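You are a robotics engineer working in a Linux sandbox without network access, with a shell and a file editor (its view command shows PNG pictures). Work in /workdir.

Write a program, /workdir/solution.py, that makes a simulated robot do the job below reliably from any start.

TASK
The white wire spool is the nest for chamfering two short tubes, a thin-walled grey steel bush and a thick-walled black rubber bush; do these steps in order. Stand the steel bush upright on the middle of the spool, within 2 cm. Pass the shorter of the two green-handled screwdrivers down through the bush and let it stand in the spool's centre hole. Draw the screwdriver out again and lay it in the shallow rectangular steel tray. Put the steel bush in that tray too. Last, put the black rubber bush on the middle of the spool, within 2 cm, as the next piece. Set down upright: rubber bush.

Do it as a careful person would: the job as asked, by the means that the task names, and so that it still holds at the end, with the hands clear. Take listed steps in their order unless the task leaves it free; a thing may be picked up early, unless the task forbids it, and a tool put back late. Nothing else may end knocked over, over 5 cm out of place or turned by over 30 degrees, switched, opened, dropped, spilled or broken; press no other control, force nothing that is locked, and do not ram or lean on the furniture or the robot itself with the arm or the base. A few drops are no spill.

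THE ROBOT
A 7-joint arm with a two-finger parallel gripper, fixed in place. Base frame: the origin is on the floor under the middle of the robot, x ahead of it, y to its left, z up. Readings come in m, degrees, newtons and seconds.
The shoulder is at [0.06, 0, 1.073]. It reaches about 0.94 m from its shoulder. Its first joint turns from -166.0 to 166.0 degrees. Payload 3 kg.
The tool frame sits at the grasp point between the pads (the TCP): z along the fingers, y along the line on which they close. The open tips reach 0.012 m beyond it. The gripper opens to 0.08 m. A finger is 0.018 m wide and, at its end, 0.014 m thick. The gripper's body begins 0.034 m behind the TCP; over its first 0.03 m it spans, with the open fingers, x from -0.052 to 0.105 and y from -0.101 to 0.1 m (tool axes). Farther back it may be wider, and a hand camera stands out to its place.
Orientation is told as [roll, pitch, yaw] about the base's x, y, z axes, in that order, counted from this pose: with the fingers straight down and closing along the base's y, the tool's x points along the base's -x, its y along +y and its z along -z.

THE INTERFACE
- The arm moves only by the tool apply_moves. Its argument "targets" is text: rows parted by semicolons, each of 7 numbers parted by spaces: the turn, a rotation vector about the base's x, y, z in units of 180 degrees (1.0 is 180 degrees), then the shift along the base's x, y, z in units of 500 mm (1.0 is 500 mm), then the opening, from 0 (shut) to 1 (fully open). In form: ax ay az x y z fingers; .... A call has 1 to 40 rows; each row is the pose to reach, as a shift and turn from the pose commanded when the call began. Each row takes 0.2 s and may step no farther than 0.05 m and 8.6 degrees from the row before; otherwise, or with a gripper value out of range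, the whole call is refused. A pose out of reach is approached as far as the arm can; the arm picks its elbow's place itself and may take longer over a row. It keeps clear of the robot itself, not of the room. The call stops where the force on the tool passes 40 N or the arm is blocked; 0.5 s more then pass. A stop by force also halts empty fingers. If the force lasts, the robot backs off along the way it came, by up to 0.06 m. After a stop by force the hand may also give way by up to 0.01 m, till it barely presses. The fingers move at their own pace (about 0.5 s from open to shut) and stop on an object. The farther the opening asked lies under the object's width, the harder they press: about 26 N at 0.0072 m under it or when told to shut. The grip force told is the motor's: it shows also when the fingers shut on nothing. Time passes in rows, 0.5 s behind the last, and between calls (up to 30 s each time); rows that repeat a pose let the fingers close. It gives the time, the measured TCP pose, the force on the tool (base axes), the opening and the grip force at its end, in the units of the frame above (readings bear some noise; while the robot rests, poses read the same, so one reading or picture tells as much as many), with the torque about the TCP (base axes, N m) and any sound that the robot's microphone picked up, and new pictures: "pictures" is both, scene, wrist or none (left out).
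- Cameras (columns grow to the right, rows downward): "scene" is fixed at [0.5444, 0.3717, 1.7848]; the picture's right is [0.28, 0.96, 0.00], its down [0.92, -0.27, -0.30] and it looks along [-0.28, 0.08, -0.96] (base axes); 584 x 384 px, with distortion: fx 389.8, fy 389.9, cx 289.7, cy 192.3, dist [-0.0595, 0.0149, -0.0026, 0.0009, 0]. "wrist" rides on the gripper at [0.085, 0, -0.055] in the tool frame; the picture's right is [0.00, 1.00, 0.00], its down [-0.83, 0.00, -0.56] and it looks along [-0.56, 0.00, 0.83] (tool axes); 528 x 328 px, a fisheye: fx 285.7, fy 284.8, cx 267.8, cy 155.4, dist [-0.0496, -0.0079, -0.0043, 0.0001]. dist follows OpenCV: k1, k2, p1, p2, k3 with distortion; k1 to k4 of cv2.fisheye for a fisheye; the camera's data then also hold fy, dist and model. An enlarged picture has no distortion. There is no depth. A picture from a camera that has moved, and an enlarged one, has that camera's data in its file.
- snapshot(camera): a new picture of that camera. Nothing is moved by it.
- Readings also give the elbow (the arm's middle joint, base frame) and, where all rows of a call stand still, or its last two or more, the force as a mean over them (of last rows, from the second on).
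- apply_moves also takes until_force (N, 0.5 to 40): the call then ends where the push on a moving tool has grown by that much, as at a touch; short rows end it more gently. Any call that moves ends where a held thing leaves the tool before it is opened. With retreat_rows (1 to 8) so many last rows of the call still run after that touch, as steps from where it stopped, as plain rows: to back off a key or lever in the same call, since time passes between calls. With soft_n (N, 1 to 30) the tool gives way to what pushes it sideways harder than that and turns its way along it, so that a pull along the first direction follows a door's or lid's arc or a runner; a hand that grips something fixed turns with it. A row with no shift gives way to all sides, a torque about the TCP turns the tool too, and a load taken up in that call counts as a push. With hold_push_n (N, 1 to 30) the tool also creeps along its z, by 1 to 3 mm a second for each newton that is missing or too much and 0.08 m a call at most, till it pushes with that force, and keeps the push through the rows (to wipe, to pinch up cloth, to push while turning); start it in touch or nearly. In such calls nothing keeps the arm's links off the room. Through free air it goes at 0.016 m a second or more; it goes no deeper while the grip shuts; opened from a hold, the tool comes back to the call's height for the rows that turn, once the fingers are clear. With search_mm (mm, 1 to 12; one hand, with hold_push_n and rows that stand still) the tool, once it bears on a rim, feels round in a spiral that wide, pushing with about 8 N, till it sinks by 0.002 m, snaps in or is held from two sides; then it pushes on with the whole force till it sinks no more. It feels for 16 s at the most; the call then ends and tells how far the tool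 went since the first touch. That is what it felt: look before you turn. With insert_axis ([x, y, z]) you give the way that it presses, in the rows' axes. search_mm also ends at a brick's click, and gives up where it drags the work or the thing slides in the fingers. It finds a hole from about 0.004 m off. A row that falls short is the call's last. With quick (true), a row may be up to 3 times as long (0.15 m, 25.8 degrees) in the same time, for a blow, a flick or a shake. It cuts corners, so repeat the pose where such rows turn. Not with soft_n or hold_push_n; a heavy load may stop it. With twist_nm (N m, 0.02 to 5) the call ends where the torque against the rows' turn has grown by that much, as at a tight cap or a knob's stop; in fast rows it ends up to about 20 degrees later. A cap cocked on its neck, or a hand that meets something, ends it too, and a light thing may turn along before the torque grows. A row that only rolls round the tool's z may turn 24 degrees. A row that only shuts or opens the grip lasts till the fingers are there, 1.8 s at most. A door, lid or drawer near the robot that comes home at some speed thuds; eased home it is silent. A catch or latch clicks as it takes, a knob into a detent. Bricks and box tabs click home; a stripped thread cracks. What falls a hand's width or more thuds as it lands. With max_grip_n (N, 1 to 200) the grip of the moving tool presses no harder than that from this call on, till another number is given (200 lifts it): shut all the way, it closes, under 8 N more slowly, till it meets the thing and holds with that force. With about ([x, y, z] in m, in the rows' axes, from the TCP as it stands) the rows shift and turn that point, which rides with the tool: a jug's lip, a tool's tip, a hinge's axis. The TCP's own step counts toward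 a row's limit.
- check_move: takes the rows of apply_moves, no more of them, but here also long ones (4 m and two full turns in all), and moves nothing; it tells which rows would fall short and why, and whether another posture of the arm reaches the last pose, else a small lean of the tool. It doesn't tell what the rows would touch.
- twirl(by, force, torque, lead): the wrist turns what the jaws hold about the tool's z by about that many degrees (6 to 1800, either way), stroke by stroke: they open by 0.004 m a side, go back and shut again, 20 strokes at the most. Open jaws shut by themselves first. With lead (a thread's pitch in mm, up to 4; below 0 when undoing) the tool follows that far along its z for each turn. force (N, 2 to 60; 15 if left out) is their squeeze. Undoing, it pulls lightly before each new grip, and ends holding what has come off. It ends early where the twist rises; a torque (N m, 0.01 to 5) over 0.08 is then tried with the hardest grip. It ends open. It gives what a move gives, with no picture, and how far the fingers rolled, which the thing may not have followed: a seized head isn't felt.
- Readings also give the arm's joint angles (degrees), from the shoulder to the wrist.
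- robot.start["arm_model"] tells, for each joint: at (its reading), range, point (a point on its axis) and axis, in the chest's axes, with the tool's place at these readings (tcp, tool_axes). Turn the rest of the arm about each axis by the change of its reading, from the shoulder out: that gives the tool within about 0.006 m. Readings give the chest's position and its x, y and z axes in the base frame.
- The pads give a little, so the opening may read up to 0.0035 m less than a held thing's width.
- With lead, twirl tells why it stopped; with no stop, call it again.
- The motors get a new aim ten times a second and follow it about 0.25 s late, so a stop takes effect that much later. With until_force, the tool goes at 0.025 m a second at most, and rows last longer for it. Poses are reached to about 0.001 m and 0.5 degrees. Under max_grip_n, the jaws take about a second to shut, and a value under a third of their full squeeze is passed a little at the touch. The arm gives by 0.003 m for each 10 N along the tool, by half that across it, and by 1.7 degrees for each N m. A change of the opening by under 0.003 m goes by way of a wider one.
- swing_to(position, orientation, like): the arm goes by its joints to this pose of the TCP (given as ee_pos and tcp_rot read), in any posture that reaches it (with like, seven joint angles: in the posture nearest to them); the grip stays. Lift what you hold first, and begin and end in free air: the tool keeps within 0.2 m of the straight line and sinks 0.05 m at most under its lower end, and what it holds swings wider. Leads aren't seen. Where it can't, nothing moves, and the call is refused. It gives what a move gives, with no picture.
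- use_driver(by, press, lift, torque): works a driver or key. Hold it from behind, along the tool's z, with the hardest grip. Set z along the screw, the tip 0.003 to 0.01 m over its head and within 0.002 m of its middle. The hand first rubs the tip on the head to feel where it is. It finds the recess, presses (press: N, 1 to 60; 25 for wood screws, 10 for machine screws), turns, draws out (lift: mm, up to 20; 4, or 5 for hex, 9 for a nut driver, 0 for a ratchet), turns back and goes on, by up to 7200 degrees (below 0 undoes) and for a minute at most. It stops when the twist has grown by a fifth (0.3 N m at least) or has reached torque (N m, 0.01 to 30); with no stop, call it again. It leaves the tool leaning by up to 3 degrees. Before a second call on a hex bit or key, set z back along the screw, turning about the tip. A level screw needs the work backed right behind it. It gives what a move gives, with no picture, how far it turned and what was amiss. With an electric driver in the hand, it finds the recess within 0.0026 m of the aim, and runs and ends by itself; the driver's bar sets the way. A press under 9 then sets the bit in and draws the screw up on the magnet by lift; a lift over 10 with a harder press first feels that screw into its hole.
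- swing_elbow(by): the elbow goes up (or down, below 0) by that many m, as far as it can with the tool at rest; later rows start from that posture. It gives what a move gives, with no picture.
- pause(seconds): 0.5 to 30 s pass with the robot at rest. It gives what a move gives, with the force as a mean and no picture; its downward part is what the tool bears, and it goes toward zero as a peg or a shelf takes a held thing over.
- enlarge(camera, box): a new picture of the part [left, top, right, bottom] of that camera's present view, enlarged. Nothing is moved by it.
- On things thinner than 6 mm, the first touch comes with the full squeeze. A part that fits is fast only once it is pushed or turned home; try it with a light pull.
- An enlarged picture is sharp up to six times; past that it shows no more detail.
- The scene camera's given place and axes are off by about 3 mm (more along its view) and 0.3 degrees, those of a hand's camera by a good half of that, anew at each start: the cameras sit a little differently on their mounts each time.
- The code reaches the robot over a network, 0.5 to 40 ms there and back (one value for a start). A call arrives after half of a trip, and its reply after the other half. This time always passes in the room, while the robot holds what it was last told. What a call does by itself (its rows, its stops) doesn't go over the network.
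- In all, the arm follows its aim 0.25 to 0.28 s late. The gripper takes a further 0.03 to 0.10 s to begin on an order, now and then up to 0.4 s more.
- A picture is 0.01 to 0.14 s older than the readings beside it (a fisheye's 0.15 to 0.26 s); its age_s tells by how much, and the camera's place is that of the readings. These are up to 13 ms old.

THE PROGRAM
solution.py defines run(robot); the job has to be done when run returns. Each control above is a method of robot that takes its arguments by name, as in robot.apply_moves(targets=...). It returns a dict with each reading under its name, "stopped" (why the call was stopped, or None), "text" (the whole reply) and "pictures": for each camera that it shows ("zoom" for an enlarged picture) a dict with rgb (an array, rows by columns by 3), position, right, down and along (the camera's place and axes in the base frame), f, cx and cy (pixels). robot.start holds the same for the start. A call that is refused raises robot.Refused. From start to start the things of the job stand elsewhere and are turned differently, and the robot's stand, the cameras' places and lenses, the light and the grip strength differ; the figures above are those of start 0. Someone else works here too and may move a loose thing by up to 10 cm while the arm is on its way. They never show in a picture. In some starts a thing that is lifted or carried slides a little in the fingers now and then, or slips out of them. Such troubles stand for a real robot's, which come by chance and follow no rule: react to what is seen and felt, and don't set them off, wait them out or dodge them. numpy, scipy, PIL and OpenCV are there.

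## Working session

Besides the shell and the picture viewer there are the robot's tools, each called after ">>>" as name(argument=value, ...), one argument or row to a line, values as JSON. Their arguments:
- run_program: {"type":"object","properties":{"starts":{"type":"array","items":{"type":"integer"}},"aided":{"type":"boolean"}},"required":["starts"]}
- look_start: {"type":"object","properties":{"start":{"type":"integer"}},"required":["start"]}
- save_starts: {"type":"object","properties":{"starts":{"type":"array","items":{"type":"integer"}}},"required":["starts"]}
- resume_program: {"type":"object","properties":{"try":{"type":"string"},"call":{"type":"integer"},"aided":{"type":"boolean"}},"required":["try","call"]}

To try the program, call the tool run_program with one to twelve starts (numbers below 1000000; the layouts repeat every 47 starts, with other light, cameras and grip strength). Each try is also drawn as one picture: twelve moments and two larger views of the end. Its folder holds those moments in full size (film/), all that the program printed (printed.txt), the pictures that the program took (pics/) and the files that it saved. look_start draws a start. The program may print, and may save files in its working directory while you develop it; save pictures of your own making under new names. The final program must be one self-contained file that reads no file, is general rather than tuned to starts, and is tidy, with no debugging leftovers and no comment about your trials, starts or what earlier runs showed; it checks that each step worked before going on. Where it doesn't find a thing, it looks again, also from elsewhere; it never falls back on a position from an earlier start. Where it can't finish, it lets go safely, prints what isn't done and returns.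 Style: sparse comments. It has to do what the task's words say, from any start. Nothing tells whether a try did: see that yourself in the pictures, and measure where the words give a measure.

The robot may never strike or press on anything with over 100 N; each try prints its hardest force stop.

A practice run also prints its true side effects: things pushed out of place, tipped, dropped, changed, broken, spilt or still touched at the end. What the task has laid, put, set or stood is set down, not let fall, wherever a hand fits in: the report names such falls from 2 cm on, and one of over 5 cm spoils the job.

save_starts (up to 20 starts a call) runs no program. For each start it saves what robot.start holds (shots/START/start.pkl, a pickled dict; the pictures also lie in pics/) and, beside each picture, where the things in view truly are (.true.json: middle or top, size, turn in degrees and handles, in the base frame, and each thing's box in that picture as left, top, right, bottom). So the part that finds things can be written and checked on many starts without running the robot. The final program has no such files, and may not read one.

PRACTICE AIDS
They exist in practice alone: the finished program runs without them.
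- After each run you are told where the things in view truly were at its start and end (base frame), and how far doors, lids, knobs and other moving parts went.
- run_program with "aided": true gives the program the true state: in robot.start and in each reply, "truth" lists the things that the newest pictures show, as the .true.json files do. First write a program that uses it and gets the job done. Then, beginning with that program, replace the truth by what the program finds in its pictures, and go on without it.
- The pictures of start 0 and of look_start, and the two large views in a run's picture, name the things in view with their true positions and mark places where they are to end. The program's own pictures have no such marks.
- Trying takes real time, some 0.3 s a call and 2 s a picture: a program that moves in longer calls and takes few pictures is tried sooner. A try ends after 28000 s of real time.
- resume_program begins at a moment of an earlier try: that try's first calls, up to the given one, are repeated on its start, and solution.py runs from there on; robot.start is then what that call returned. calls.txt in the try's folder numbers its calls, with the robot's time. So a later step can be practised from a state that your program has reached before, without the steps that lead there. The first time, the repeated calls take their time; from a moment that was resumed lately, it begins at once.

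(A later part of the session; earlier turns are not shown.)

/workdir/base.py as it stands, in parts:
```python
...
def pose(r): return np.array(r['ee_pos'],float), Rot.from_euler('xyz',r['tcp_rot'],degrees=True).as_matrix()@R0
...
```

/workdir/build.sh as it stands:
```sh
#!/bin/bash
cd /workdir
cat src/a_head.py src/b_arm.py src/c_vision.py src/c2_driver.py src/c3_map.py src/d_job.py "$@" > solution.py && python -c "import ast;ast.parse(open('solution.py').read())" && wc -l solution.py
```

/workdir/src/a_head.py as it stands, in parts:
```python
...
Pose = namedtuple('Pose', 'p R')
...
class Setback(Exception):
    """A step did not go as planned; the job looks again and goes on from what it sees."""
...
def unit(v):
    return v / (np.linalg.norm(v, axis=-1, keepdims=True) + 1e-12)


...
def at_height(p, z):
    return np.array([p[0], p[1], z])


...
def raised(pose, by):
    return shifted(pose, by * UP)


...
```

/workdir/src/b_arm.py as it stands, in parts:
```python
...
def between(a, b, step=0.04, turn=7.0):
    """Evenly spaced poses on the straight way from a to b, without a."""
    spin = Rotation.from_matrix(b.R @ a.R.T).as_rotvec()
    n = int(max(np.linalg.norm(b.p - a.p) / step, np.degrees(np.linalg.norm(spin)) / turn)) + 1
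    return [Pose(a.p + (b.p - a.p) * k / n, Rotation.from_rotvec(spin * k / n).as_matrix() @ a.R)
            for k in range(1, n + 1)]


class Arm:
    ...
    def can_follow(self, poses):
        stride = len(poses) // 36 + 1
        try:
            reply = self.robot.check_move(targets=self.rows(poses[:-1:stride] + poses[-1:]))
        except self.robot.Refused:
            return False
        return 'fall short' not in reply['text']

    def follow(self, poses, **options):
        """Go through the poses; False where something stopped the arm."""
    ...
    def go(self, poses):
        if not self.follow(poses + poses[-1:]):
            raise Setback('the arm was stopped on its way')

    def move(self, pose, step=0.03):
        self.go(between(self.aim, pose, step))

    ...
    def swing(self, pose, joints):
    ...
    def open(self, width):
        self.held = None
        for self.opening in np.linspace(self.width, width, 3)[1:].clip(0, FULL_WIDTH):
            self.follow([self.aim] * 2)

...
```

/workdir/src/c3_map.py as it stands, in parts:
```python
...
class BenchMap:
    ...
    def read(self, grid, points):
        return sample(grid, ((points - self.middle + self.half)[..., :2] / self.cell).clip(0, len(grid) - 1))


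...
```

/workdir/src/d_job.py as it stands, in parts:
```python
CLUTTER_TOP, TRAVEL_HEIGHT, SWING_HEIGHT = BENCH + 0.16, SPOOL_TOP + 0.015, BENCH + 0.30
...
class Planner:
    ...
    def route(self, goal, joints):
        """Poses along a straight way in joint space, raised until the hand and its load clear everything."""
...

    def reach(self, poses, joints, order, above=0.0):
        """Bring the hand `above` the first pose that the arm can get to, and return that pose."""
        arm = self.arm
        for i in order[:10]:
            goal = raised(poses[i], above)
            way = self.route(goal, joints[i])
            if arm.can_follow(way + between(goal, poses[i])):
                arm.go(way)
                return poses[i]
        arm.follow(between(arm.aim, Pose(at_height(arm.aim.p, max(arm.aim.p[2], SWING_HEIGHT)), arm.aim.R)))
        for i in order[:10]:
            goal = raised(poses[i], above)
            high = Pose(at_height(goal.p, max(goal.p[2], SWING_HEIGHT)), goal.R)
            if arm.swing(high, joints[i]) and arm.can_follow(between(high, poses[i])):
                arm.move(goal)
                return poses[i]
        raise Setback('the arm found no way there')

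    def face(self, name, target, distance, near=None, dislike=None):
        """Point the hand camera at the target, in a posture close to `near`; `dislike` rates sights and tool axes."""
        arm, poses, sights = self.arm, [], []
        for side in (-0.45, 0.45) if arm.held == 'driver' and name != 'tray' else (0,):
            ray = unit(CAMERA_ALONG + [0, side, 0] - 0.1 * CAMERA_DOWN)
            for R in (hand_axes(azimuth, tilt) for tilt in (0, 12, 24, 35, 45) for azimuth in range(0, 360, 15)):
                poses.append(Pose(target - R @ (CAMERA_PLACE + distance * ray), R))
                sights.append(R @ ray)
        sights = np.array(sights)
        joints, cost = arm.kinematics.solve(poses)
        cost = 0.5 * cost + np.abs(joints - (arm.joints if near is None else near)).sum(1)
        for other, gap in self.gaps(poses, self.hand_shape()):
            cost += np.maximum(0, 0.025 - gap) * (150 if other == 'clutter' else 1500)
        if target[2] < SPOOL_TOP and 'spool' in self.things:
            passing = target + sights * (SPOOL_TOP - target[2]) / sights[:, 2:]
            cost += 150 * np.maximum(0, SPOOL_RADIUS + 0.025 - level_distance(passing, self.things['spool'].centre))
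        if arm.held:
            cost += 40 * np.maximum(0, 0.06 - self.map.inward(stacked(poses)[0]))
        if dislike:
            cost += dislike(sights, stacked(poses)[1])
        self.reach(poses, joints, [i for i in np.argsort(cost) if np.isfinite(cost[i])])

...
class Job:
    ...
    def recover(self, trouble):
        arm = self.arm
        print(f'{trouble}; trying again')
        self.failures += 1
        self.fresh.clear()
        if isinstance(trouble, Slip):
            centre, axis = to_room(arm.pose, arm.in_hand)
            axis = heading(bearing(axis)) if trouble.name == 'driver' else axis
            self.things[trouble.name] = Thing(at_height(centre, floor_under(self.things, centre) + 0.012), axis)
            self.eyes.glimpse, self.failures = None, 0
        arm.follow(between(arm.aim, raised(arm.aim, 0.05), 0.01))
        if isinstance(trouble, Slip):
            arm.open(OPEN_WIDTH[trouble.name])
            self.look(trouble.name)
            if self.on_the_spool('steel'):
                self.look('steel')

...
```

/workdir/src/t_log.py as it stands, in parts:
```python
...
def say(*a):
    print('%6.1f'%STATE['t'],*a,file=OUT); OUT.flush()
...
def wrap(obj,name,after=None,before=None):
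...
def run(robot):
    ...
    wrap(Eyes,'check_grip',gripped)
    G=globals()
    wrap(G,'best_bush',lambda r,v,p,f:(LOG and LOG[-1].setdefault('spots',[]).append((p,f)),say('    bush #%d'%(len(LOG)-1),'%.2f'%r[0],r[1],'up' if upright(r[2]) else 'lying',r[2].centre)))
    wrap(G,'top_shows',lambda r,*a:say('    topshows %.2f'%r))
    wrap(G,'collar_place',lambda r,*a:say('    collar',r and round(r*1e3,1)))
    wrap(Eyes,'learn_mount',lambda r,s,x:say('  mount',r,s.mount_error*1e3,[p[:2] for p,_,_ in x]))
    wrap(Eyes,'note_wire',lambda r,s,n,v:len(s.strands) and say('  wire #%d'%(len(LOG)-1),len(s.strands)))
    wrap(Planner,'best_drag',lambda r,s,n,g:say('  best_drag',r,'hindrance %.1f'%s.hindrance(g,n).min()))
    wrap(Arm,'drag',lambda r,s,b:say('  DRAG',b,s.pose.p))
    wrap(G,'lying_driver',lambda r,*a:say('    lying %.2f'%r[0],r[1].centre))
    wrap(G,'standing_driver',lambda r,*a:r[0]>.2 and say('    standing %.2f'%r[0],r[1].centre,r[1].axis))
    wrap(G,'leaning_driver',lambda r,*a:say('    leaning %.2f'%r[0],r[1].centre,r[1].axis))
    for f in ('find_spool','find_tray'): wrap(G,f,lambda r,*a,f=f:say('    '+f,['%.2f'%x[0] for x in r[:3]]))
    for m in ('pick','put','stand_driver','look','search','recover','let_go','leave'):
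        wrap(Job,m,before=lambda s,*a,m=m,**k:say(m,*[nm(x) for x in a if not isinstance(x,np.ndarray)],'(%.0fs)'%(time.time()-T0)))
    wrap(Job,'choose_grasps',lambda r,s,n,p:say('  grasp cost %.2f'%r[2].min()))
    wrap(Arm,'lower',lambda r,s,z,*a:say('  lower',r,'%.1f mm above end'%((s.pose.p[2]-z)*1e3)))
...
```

View /workdir/pics/a.png

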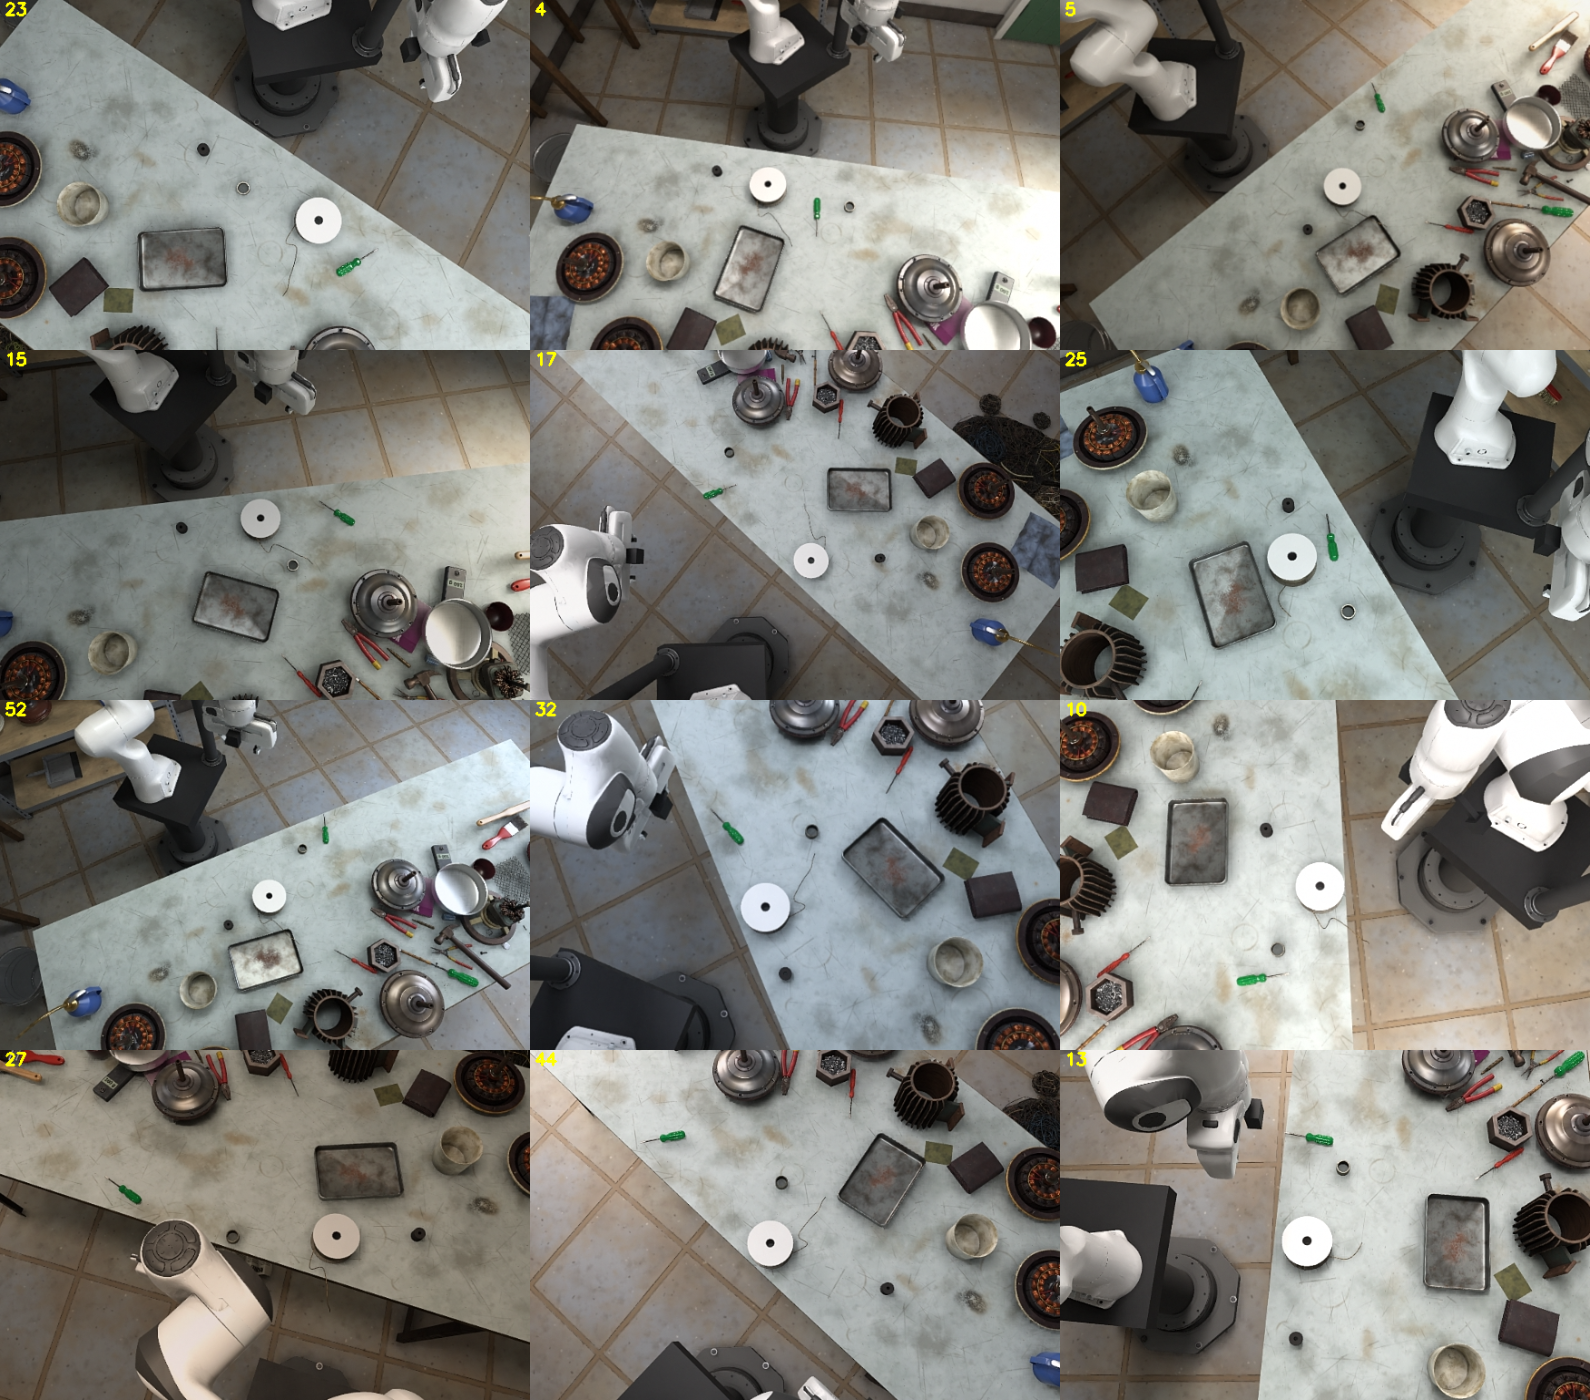

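```bash
cd /workdir && python - <<'E'
s=open('src/d_job.py').read()
old=s[s.index("    def reach(self"):s.index("    def face(self")]
new='''    def draw_clear(self):
        """Take the hand up, and without turning it toward the free air in front of the robot."""
        arm, (p, R) = self.arm, self.arm.aim
        high = Pose(at_height(p, max(p[2], SWING_HEIGHT)), R)
        outward = unit(unit((p - arm.kinematics.shoulder) * [1, 1, 0]) + 0.6 * self.map.edge.axis)
        free = Pose(at_height(arm.kinematics.shoulder + 0.55 * outward, SWING_HEIGHT), R)
        arm.follow(between(arm.aim, high) + between(high, free))

    def reach(self, poses, joints, order, above=0.0):
        """Bring the hand `above` the first pose that the arm can get to, and return that pose."""
        arm, choices = self.arm, order[:8] + order[8:40:4]
        for _ in range(2):
            for i in choices:
                goal = raised(poses[i], above)
                way = self.route(goal, joints[i])
                if arm.can_follow(way + between(goal, poses[i])):
                    arm.go(way)
                    return poses[i]
            self.draw_clear()
        for i in choices:
            goal = raised(poses[i], above)
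            high = Pose(at_height(goal.p, max(goal.p[2], SWING_HEIGHT)), goal.R)
            if arm.swing(high, joints[i]) and arm.can_follow(between(high, poses[i])):
                arm.move(goal)
                return poses[i]
        raise Setback('the arm found no way there')

'''
s=s.replace(old,new)
s=s.replace('''        arm.follow(between(arm.aim, raised(arm.aim, 0.05), 0.01))
''','''        if arm.aim.p[2] < SWING_HEIGHT:
            arm.follow(between(arm.aim, raised(arm.aim, 0.05), 0.01))
''')
open('src/d_job.py','w').write(s)
s=open('src/t_log.py').read()
s=s.replace("    wrap(Arm,'drag',","    wrap(Planner,'draw_clear',lambda r,s:say('  DRAWCLEAR',s.arm.pose.p,np.degrees(s.arm.joints).round()))\n    wrap(Arm,'swing',lambda r,s,*a:say('  swing',r))\n    wrap(Arm,'drag',")
open('src/t_log.py','w').write(s)
E
./build.sh src/t_log.py && rm -rf old/src_018 && cp -r src old/src_018; grep -c CHECK runs/01[267]*/log.txt | grep -v ":0"
```

```text
1856 solution.py
runs/017_start23/log.txt:110
```

>>> run_program(
  starts=[23,27,28,29,32,34,35,37,40,42,44,46],
  aided=true,
)

```text
start 23: the program ran to its end; ended at 92 s after 637 calls; force stops 0; side effects: none; picture: runs/018_start23/film.png
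truly, at the start (base frame, m): steel bush middle [0.247, 0.513, 0.77], turned -57.0 degrees; winding wire spool middle [0.079, 0.629, 0.787], turned -171.0 degrees; short screwdriver middle [-0.003, 0.747, 0.77], turned -160.0 degrees; parts tray top [0.429, 0.661, 0.764], turned 173.0 degrees; hard rubber bush middle [0.332, 0.395, 0.773], turned -105.0 degrees
truly, at the end (base frame, m): steel bush middle [0.247, 0.513, 0.77], turned -57.0 degrees; winding wire spool middle [0.079, 0.629, 0.787], turned -171.0 degrees; short screwdriver middle [-0.003, 0.747, 0.77], turned -160.0 degrees; parts tray top [0.429, 0.661, 0.764], turned 173.0 degrees; hard rubber bush middle [0.332, 0.395, 0.773], turned -105.0 degrees
the arm found no way there; trying again
the arm found no way there; trying again
the arm found no way there; trying again
the arm found no way there; trying again
the arm found no way there; trying again
the arm found no way there; trying again
the arm found no way there; trying again
the arm found no way there; trying again
the arm found no way there; trying again
the arm found no way there; trying again
Giving up: the arm found no way there.
Not done: stand the steel bush on the spool.
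Not done: stand the screwdriver in the spool.
Not done: lay the screwdriver in the tray.
Not done: put the steel bush in the tray.
Not done: stand the rubber bush on the spool.

start 27: the program ran to its end; ended at 53 s after 57 calls; force stops 0; side effects: none; picture: runs/018_start27/film.png
truly, at the start (base frame, m): steel bush middle [0.417, 0.37, 0.77], turned -54.0 degrees; winding wire spool middle [0.485, 0.127, 0.787], turned -38.0 degrees; short screwdriver middle [0.45, 0.688, 0.77], turned 73.0 degrees; parts tray top [0.686, 0.116, 0.764], turned -69.0 degrees; hard rubber bush middle [0.565, -0.071, 0.773], turned -40.0 degrees; winding wire middle [0.38, 0.126, 0.759]
truly, at the end (base frame, m): steel bush middle [0.417, 0.37, 0.77], turned -54.0 degrees; winding wire spool middle [0.485, 0.127, 0.787], turned -38.0 degrees; short screwdriver middle [0.45, 0.688, 0.77], turned 73.0 degrees; parts tray top [0.686, 0.116, 0.764], turned -69.0 degrees; parts tray middle [0.686, 0.116, 0.772], turned -69.0 degrees; finned motor housing middle [1.042, 0.215, 0.827], turned 90.0 degrees; slot insulating paper middle [0.95, 0.088, 0.76], its own corners [[0.996, 0.073, 0.76], [0.955, 0.136, 0.76], [0.904, 0.103, 0.76], [0.945, 0.041, 0.76]], 100% lying open; thin screwdriver middle [0.921, 0.376, 0.766], turned -143.0 degrees
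truly, parts that move: combination pliers handle turns from 0 (shut) to 32 (open) degrees: 0 at the start, 0 to 0 on the way, 0 at the end
Giving up: the short screwdriver could not be found.
Not done: the job could not be begun.

start 28: the program ran to its end; ended at 243 s after 180 calls; force stops 0; side effects: none; picture: runs/018_start28/film.png
truly, at the start (base frame, m): steel bush middle [0.368, 0.583, 0.77], turned -115.0 degrees; winding wire spool middle [0.283, 0.423, 0.787], turned -139.0 degrees; short screwdriver middle [0.176, 0.547, 0.77], turned -27.0 degrees; parts tray top [0.517, 0.619, 0.764], turned 130.0 degrees; hard rubber bush middle [0.444, 0.328, 0.773], turned 123.0 degrees
truly, at the end (base frame, m): steel bush middle [0.512, 0.573, 0.774], turned 165.0 degrees; winding wire spool middle [0.283, 0.423, 0.787], turned -139.0 degrees; short screwdriver middle [0.518, 0.622, 0.774], turned -25.0 degrees; parts tray top [0.517, 0.619, 0.764], turned 130.0 degrees; hard rubber bush middle [0.28, 0.424, 0.828], turned 154.0 degrees; parts tray middle [0.517, 0.619, 0.772], turned 130.0 degrees; winding wire middle [0.31, 0.533, 0.776]; plastic tub middle [0.714, 0.488, 0.803], turned 135.0 degrees; slot insulating paper middle [0.68, 0.734, 0.76], its own corners [[0.723, 0.756, 0.76], [0.65, 0.771, 0.76], [0.637, 0.712, 0.76], [0.711, 0.697, 0.76]], 100% lying open; leather wallet middle [0.771, 0.683, 0.774], turned 121.0 degrees; finned motor housing middle [0.655, 0.888, 0.827], turned 135.0 degrees; thin screwdriver middle [0.456, 0.917, 0.766], turned -98.0 degrees
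truly, parts that move: combination pliers handle turns from 0 (shut) to 32 (open) degrees: 0 at the start, 0 to 0 on the way, 0 at the end

start 29: the program ran to its end; ended at 253 s after 195 calls; force stops 0; side effects: none; picture: runs/018_start29/film.png
truly, at the start (base frame, m): steel bush middle [0.184, 0.526, 0.77], turned 169.0 degrees; winding wire spool middle [0.382, 0.482, 0.787], turned -22.0 degrees; short screwdriver middle [-0.011, 0.783, 0.77], turned 78.0 degrees; parts tray top [0.538, 0.62, 0.764], turned 156.0 degrees; hard rubber bush middle [0.489, 0.314, 0.773], turned -131.0 degrees; winding wire middle [0.255, 0.549, 0.784]
truly, at the end (base frame, m): steel bush middle [0.562, 0.573, 0.774], turned 45.0 degrees; winding wire spool middle [0.382, 0.482, 0.787], turned -22.0 degrees; short screwdriver middle [0.542, 0.62, 0.774], turned 2.0 degrees; parts tray top [0.538, 0.62, 0.764], turned 156.0 degrees; hard rubber bush middle [0.381, 0.481, 0.828], turned -100.0 degrees; parts tray middle [0.538, 0.62, 0.772], turned 156.0 degrees; plastic tub middle [0.75, 0.453, 0.803], turned 135.0 degrees; slot insulating paper middle [0.716, 0.699, 0.76], its own corners [[0.758, 0.72, 0.76], [0.685, 0.736, 0.76], [0.673, 0.677, 0.76], [0.746, 0.662, 0.76]], 100% lying open; leather wallet middle [0.806, 0.647, 0.774], turned 121.0 degrees; finned motor housing middle [0.691, 0.853, 0.827], turned 135.0 degrees; winding wire middle [0.255, 0.549, 0.784]; thin screwdriver middle [0.491, 0.882, 0.766], turned -98.0 degrees
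truly, parts that move: tare key slides from 0 (shut) to 2 (open) mm: -0 at the start, -0 to -0 on the way, -0 at the end; combination pliers handle turns from 0 (shut) to 32 (open) degrees: 0 at the start, 0 to 0 on the way, 0 at the end
the short screwdriver slipped out of the fingers; trying again

start 32: the program ran to its end; ended at 252 s after 180 calls; force stops 0; side effects: none; picture: runs/018_start32/film.png
truly, at the start (base frame, m): steel bush middle [0.27, 0.709, 0.77], turned -131.0 degrees; winding wire spool middle [0.24, 0.485, 0.787], turned -169.0 degrees; short screwdriver middle [0.064, 0.645, 0.77], turned 154.0 degrees; parts tray top [0.486, 0.695, 0.764], turned 154.0 degrees; hard rubber bush middle [0.337, 0.364, 0.773], turned -103.0 degrees; winding wire middle [0.301, 0.567, 0.776]
truly, at the end (base frame, m): steel bush middle [0.5, 0.646, 0.774], turned 129.0 degrees; winding wire spool middle [0.24, 0.485, 0.787], turned -169.0 degrees; short screwdriver middle [0.486, 0.695, 0.774], turned -1.0 degrees; parts tray top [0.486, 0.695, 0.764], turned 154.0 degrees; hard rubber bush middle [0.239, 0.486, 0.828], turned -73.0 degrees; parts tray middle [0.486, 0.695, 0.772], turned 154.0 degrees; winding wire middle [0.301, 0.567, 0.776]; plastic tub middle [0.679, 0.523, 0.803], turned 135.0 degrees; slot insulating paper middle [0.645, 0.769, 0.76], its own corners [[0.688, 0.791, 0.76], [0.614, 0.806, 0.76], [0.602, 0.748, 0.76], [0.675, 0.732, 0.76]], 100% lying open; finned motor housing middle [0.62, 0.924, 0.827], turned 135.0 degrees; leather wallet middle [0.736, 0.718, 0.774], turned 121.0 degrees; thin screwdriver middle [0.421, 0.952, 0.766], turned -98.0 degrees; hexagonal pot middle [0.373, 1.031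, 0.78], turned 141.0 degrees
truly, parts that move: combination pliers handle turns from 0 (shut) to 32 (open) degrees: 0 at the start, 0 to 0 on the way, 0 at the end

start 34: the program ran to its end; ended at 411 s after 311 calls; force stops 0; side effects: spare bushes tipped; picture: runs/018_start34/film.png
truly, at the start (base frame, m): steel bush middle [0.351, 0.59, 0.77], turned 18.0 degrees; winding wire spool middle [0.214, 0.573, 0.787], turned -49.0 degrees; short screwdriver middle [0.263, 0.798, 0.77], turned 30.0 degrees; parts tray top [0.575, 0.596, 0.764], turned -126.0 degrees; hard rubber bush middle [0.678, 0.329, 0.773], turned 163.0 degrees
truly, at the end (base frame, m): steel bush middle [0.585, 0.544, 0.774], turned 72.0 degrees; winding wire spool middle [0.214, 0.573, 0.787], turned -49.0 degrees; short screwdriver middle [0.576, 0.596, 0.774], turned 54.0 degrees; parts tray top [0.575, 0.596, 0.764], turned -126.0 degrees; hard rubber bush middle [0.212, 0.572, 0.828], turned -90.0 degrees; parts tray middle [0.575, 0.596, 0.772], turned -126.0 degrees; plastic tub middle [0.75, 0.523, 0.803], turned 135.0 degrees; slot insulating paper middle [0.716, 0.769, 0.76], its own corners [[0.758, 0.791, 0.76], [0.685, 0.806, 0.76], [0.673, 0.748, 0.76], [0.746, 0.732, 0.76]], 100% lying open; leather wallet middle [0.806, 0.718, 0.774], turned 121.0 degrees; finned motor housing middle [0.691, 0.924, 0.827], turned 135.0 degrees; rewound fan stator middle [0.955, 0.389, 0.837], turned -155.0 degrees
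truly, parts that move: combination pliers handle turns from 0 (shut) to 32 (open) degrees: 0 at the start, 0 to 0 on the way, 0 at the end
the short screwdriver slipped out of the fingers; trying again
the rubber bush slipped out of the fingers; trying again
the rubber bush slipped out of the fingers; trying again

start 35: the program ran to its end; ended at 346 s after 261 calls; force stops 0; side effects: none; picture: runs/018_start35/film.png
truly, at the start (base frame, m): steel bush middle [0.599, 0.406, 0.77], turned 69.0 degrees; winding wire spool middle [0.541, 0.222, 0.787], turned -1.0 degrees; short screwdriver middle [0.4, 0.576, 0.77], turned 90.0 degrees; parts tray top [0.725, 0.116, 0.764], turned 94.0 degrees; hard rubber bush middle [0.414, -0.004, 0.773], turned -118.0 degrees; winding wire middle [0.519, 0.296, 0.772]
truly, at the end (base frame, m): steel bush middle [0.693, 0.073, 0.774], turned -65.0 degrees; winding wire spool middle [0.541, 0.222, 0.787], turned -1.0 degrees; short screwdriver middle [0.726, 0.11, 0.774], turned -61.0 degrees; parts tray top [0.725, 0.116, 0.764], turned 94.0 degrees; hard rubber bush middle [0.541, 0.222, 0.828], turned -89.0 degrees; parts tray middle [0.725, 0.116, 0.772], turned 94.0 degrees; plastic tub middle [0.8, -0.16, 0.803], turned 90.0 degrees; slot insulating paper middle [0.95, 0.038, 0.76], its own corners [[0.996, 0.023, 0.76], [0.955, 0.086, 0.76], [0.904, 0.053, 0.76], [0.945, -0.01, 0.76]], 100% lying open; winding wire middle [0.518, 0.297, 0.772]; leather wallet middle [0.978, -0.062, 0.774], turned 76.0 degrees; finned motor housing middle [1.042, 0.165, 0.827], turned 90.0 degrees; thin screwdriver middle [0.921, 0.326, 0.766], turned -143.0 degrees
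truly, parts that move: combination pliers handle turns from 0 (shut) to 32 (open) degrees: 0 at the start, 0 to 0 on the way, 0 at the end; tare key slides from 0 (shut) to 2 (open) mm: -0 at the start, -0 to -0 on the way, -0 at the end
the steel bush slipped out of the fingers; trying again
the short screwdriver slipped out of the fingers; trying again

start 37: the program ran to its end; ended at 283 s after 211 calls; force stops 0; side effects: none; picture: runs/018_start37/film.png
truly, at the start (base frame, m): steel bush middle [0.121, 0.641, 0.77], turned -46.0 degrees; winding wire spool middle [0.327, 0.437, 0.787], turned -36.0 degrees; short screwdriver middle [0.275, 0.667, 0.77], turned 174.0 degrees; parts tray top [0.508, 0.546, 0.764], turned -7.0 degrees; hard rubber bush middle [0.529, 0.233, 0.773], turned -155.0 degrees; winding wire middle [0.221, 0.431, 0.761]; parts tray middle [0.508, 0.546, 0.772], turned -7.0 degrees
truly, at the end (base frame, m): steel bush middle [0.537, 0.501, 0.774], turned -157.0 degrees; winding wire spool middle [0.327, 0.437, 0.787], turned -36.0 degrees; short screwdriver middle [0.514, 0.548, 0.774], turned 18.0 degrees; parts tray top [0.508, 0.546, 0.764], turned -7.0 degrees; hard rubber bush middle [0.326, 0.437, 0.828], turned -112.0 degrees; parts tray middle [0.508, 0.546, 0.772], turned -7.0 degrees; plastic tub middle [0.75, 0.453, 0.803], turned 135.0 degrees; slot insulating paper middle [0.716, 0.699, 0.76], its own corners [[0.758, 0.72, 0.76], [0.685, 0.736, 0.76], [0.673, 0.677, 0.76], [0.746, 0.662, 0.76]], 100% lying open; leather wallet middle [0.806, 0.647, 0.774], turned 121.0 degrees; winding wire middle [0.221, 0.431, 0.761]; finned motor housing middle [0.691, 0.853, 0.827], turned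 135.0 degrees
truly, parts that move: combination pliers handle turns from 0 (shut) to 32 (open) degrees: 0 at the start, 0 to 0 on the way, 0 at the end
the short screwdriver slipped out of the fingers; trying again
the screwdriver did not go through the bush into the hole; trying again

start 40: the program ran to its end; ended at 279 s after 212 calls; force stops 0; side effects: none; picture: runs/018_start40/film.png
truly, at the start (base frame, m): steel bush middle [0.18, 0.733, 0.77], turned -83.0 degrees; winding wire spool middle [0.328, 0.457, 0.787], turned 147.0 degrees; short screwdriver middle [0.123, 0.611, 0.77], turned 158.0 degrees; parts tray top [0.484, 0.679, 0.764], turned -51.0 degrees; hard rubber bush middle [0.473, 0.327, 0.773], turned 144.0 degrees; winding wire middle [0.445, 0.44, 0.777]
truly, at the end (base frame, m): steel bush middle [0.532, 0.62, 0.774], turned -114.0 degrees; winding wire spool middle [0.328, 0.457, 0.787], turned 147.0 degrees; short screwdriver middle [0.476, 0.698, 0.774], turned 105.0 degrees; parts tray top [0.484, 0.679, 0.764], turned -51.0 degrees; hard rubber bush middle [0.328, 0.457, 0.828], turned 151.0 degrees; parts tray middle [0.484, 0.679, 0.772], turned -51.0 degrees; winding wire middle [0.445, 0.44, 0.777]; plastic tub middle [0.714, 0.488, 0.803], turned 135.0 degrees; slot insulating paper middle [0.68, 0.734, 0.76], its own corners [[0.723, 0.756, 0.76], [0.65, 0.771, 0.76], [0.637, 0.712, 0.76], [0.711, 0.697, 0.76]], 100% lying open; finned motor housing middle [0.655, 0.888, 0.827], turned 135.0 degrees; leather wallet middle [0.771, 0.683, 0.774], turned 121.0 degrees; thin screwdriver middle [0.456, 0.917, 0.766], turned -98.0 degrees; hexagonal pot middle [0.409, 0.996, 0.78], turned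 141.0 degrees
truly, parts that move: combination pliers handle turns from 0 (shut) to 32 (open) degrees: 0 at the start, 0 to 0 on the way, 0 at the end
the screwdriver did not go through the bush into the hole; trying again
the rubber bush slipped out of the fingers; trying again

start 42: the program ran to its end; ended at 366 s after 296 calls; force stops 0; side effects: none; picture: runs/018_start42/film.png
truly, at the start (base frame, m): steel bush middle [0.657, 0.119, 0.77], turned 46.0 degrees; winding wire spool middle [0.519, 0.267, 0.788], turned 111.0 degrees; short screwdriver middle [0.558, 0.513, 0.77], turned -66.0 degrees; parts tray top [0.816, 0.121, 0.764], turned -177.0 degrees; hard rubber bush middle [0.625, -0.042, 0.773], turned -73.0 degrees; winding wire middle [0.578, 0.262, 0.767]
truly, at the end (base frame, m): steel bush middle [0.779, 0.154, 0.774], turned -49.0 degrees; winding wire spool middle [0.519, 0.267, 0.788], turned 111.0 degrees; short screwdriver middle [0.817, 0.116, 0.774], turned 3.0 degrees; parts tray top [0.816, 0.121, 0.764], turned -177.0 degrees; parts tray middle [0.816, 0.121, 0.772], turned -177.0 degrees; winding wire middle [0.578, 0.262, 0.767]; thin screwdriver middle [0.971, 0.326, 0.766], turned -143.0 degrees; finned motor housing middle [1.092, 0.165, 0.827], turned 90.0 degrees; slot insulating paper middle [1.0, 0.038, 0.76], its own corners [[1.046, 0.023, 0.76], [1.005, 0.086, 0.76], [0.954, 0.053, 0.76], [0.995, -0.009, 0.76]], 100% lying open; hexagonal pot middle [0.993, 0.415, 0.78], turned 96.0 degrees; plastic tub middle [0.85, -0.16, 0.803], turned 90.0 degrees; grey fan top cover middle [0.808, 0.572, 0.833], turned 130.0 degrees; combination pliers handle middle [0.919, 0.508,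 0.767], turned to 0.0 degrees (shut 0.0, open 32.0); combination pliers middle [0.901, 0.514, 0.767], turned -144.0 degrees; leather wallet middle [1.028, -0.062, 0.774], turned 76.0 degrees; grey fan bottom cover middle [0.808, 0.572, 0.794], turned 130.0 degrees
truly, parts that move: combination pliers handle turns from 0 (shut) to 32 (open) degrees: 0 at the start, 0 to 0 on the way, 0 at the end; tare key slides from 0 (shut) to 2 (open) mm: -0 at the start, -0 to -0 on the way, -0 at the end
the steel bush slipped out of the fingers; trying again
the short screwdriver slipped out of the fingers; trying again
the short screwdriver slipped out of the fingers; trying again

start 44: the program ran to its end; ended at 243 s after 170 calls; force stops 0; side effects: none; picture: runs/018_start44/film.png
truly, at the start (base frame, m): steel bush middle [0.647, 0.291, 0.77], turned -21.0 degrees; winding wire spool middle [0.505, 0.195, 0.787], turned 120.0 degrees; short screwdriver middle [0.52, 0.614, 0.77], turned 144.0 degrees; parts tray top [0.832, 0.103, 0.764], turned -171.0 degrees; hard rubber bush middle [0.623, -0.091, 0.773], turned 75.0 degrees
truly, at the end (base frame, m): steel bush middle [0.802, 0.057, 0.774], turned -72.0 degrees; winding wire spool middle [0.505, 0.195, 0.787], turned 120.0 degrees; short screwdriver middle [0.832, 0.101, 0.774], turned 9.0 degrees; parts tray top [0.832, 0.103, 0.764], turned -171.0 degrees; hard rubber bush middle [0.503, 0.196, 0.828], turned 104.0 degrees; parts tray middle [0.832, 0.103, 0.772], turned -171.0 degrees; winding wire middle [0.606, 0.159, 0.775]; plastic tub middle [0.85, -0.16, 0.803], turned 90.0 degrees; slot insulating paper middle [1.0, 0.038, 0.76], its own corners [[1.046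, 0.023, 0.76], [1.005, 0.086, 0.76], [0.955, 0.054, 0.76], [0.995, -0.009, 0.76]], 100% lying open; leather wallet middle [1.028, -0.062, 0.774], turned 76.0 degrees; finned motor housing middle [1.092, 0.165, 0.827], turned 90.0 degrees; thin screwdriver middle [0.971, 0.326, 0.766], turned -143.0 degrees
truly, parts that move: combination pliers handle turns from 0 (shut) to 32 (open) degrees: 0 at the start, 0 to 0 on the way, 0 at the end; tare key slides from 0 (shut) to 2 (open) mm: -0 at the start, -0 to -0 on the way, -0 at the end

start 46: the program ran to its end; ended at 287 s after 234 calls; force stops 0; side effects: none; picture: runs/018_start46/film.png
truly, at the start (base frame, m): steel bush middle [0.252, 0.402, 0.77], turned 16.0 degrees; winding wire spool middle [0.357, 0.286, 0.787], turned 24.0 degrees; short screwdriver middle [0.097, 0.566, 0.77], turned -68.0 degrees; parts tray top [0.567, 0.484, 0.764], turned 49.0 degrees; hard rubber bush middle [0.581, 0.209, 0.773], turned 146.0 degrees; winding wire middle [0.307, 0.202, 0.74]
truly, at the end (base frame, m): steel bush middle [0.517, 0.478, 0.774], turned 83.0 degrees; winding wire spool middle [0.357, 0.286, 0.787], turned 24.0 degrees; short screwdriver middle [0.571, 0.479, 0.774], turned 49.0 degrees; parts tray top [0.567, 0.484, 0.764], turned 49.0 degrees; hard rubber bush middle [0.358, 0.286, 0.828], turned 117.0 degrees; parts tray middle [0.567, 0.484, 0.772], turned 49.0 degrees; plastic tub middle [0.714, 0.417, 0.803], turned 135.0 degrees; slot insulating paper middle [0.68, 0.663, 0.76], its own corners [[0.723, 0.685, 0.76], [0.65, 0.7, 0.76], [0.637, 0.642, 0.76], [0.711, 0.626, 0.76]], 100% lying open; leather wallet middle [0.771, 0.612, 0.774], turned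 121.0 degrees; finned motor housing middle [0.655, 0.818, 0.827], turned 135.0 degrees
truly, parts that move: combination pliers handle turns from 0 (shut) to 32 (open) degrees: 0 at the start, 0 to 0 on the way, 0 at the end; tare key slides from 0 (shut) to 2 (open) mm: -0 at the start, -0 to -0 on the way, -0 at the end
```

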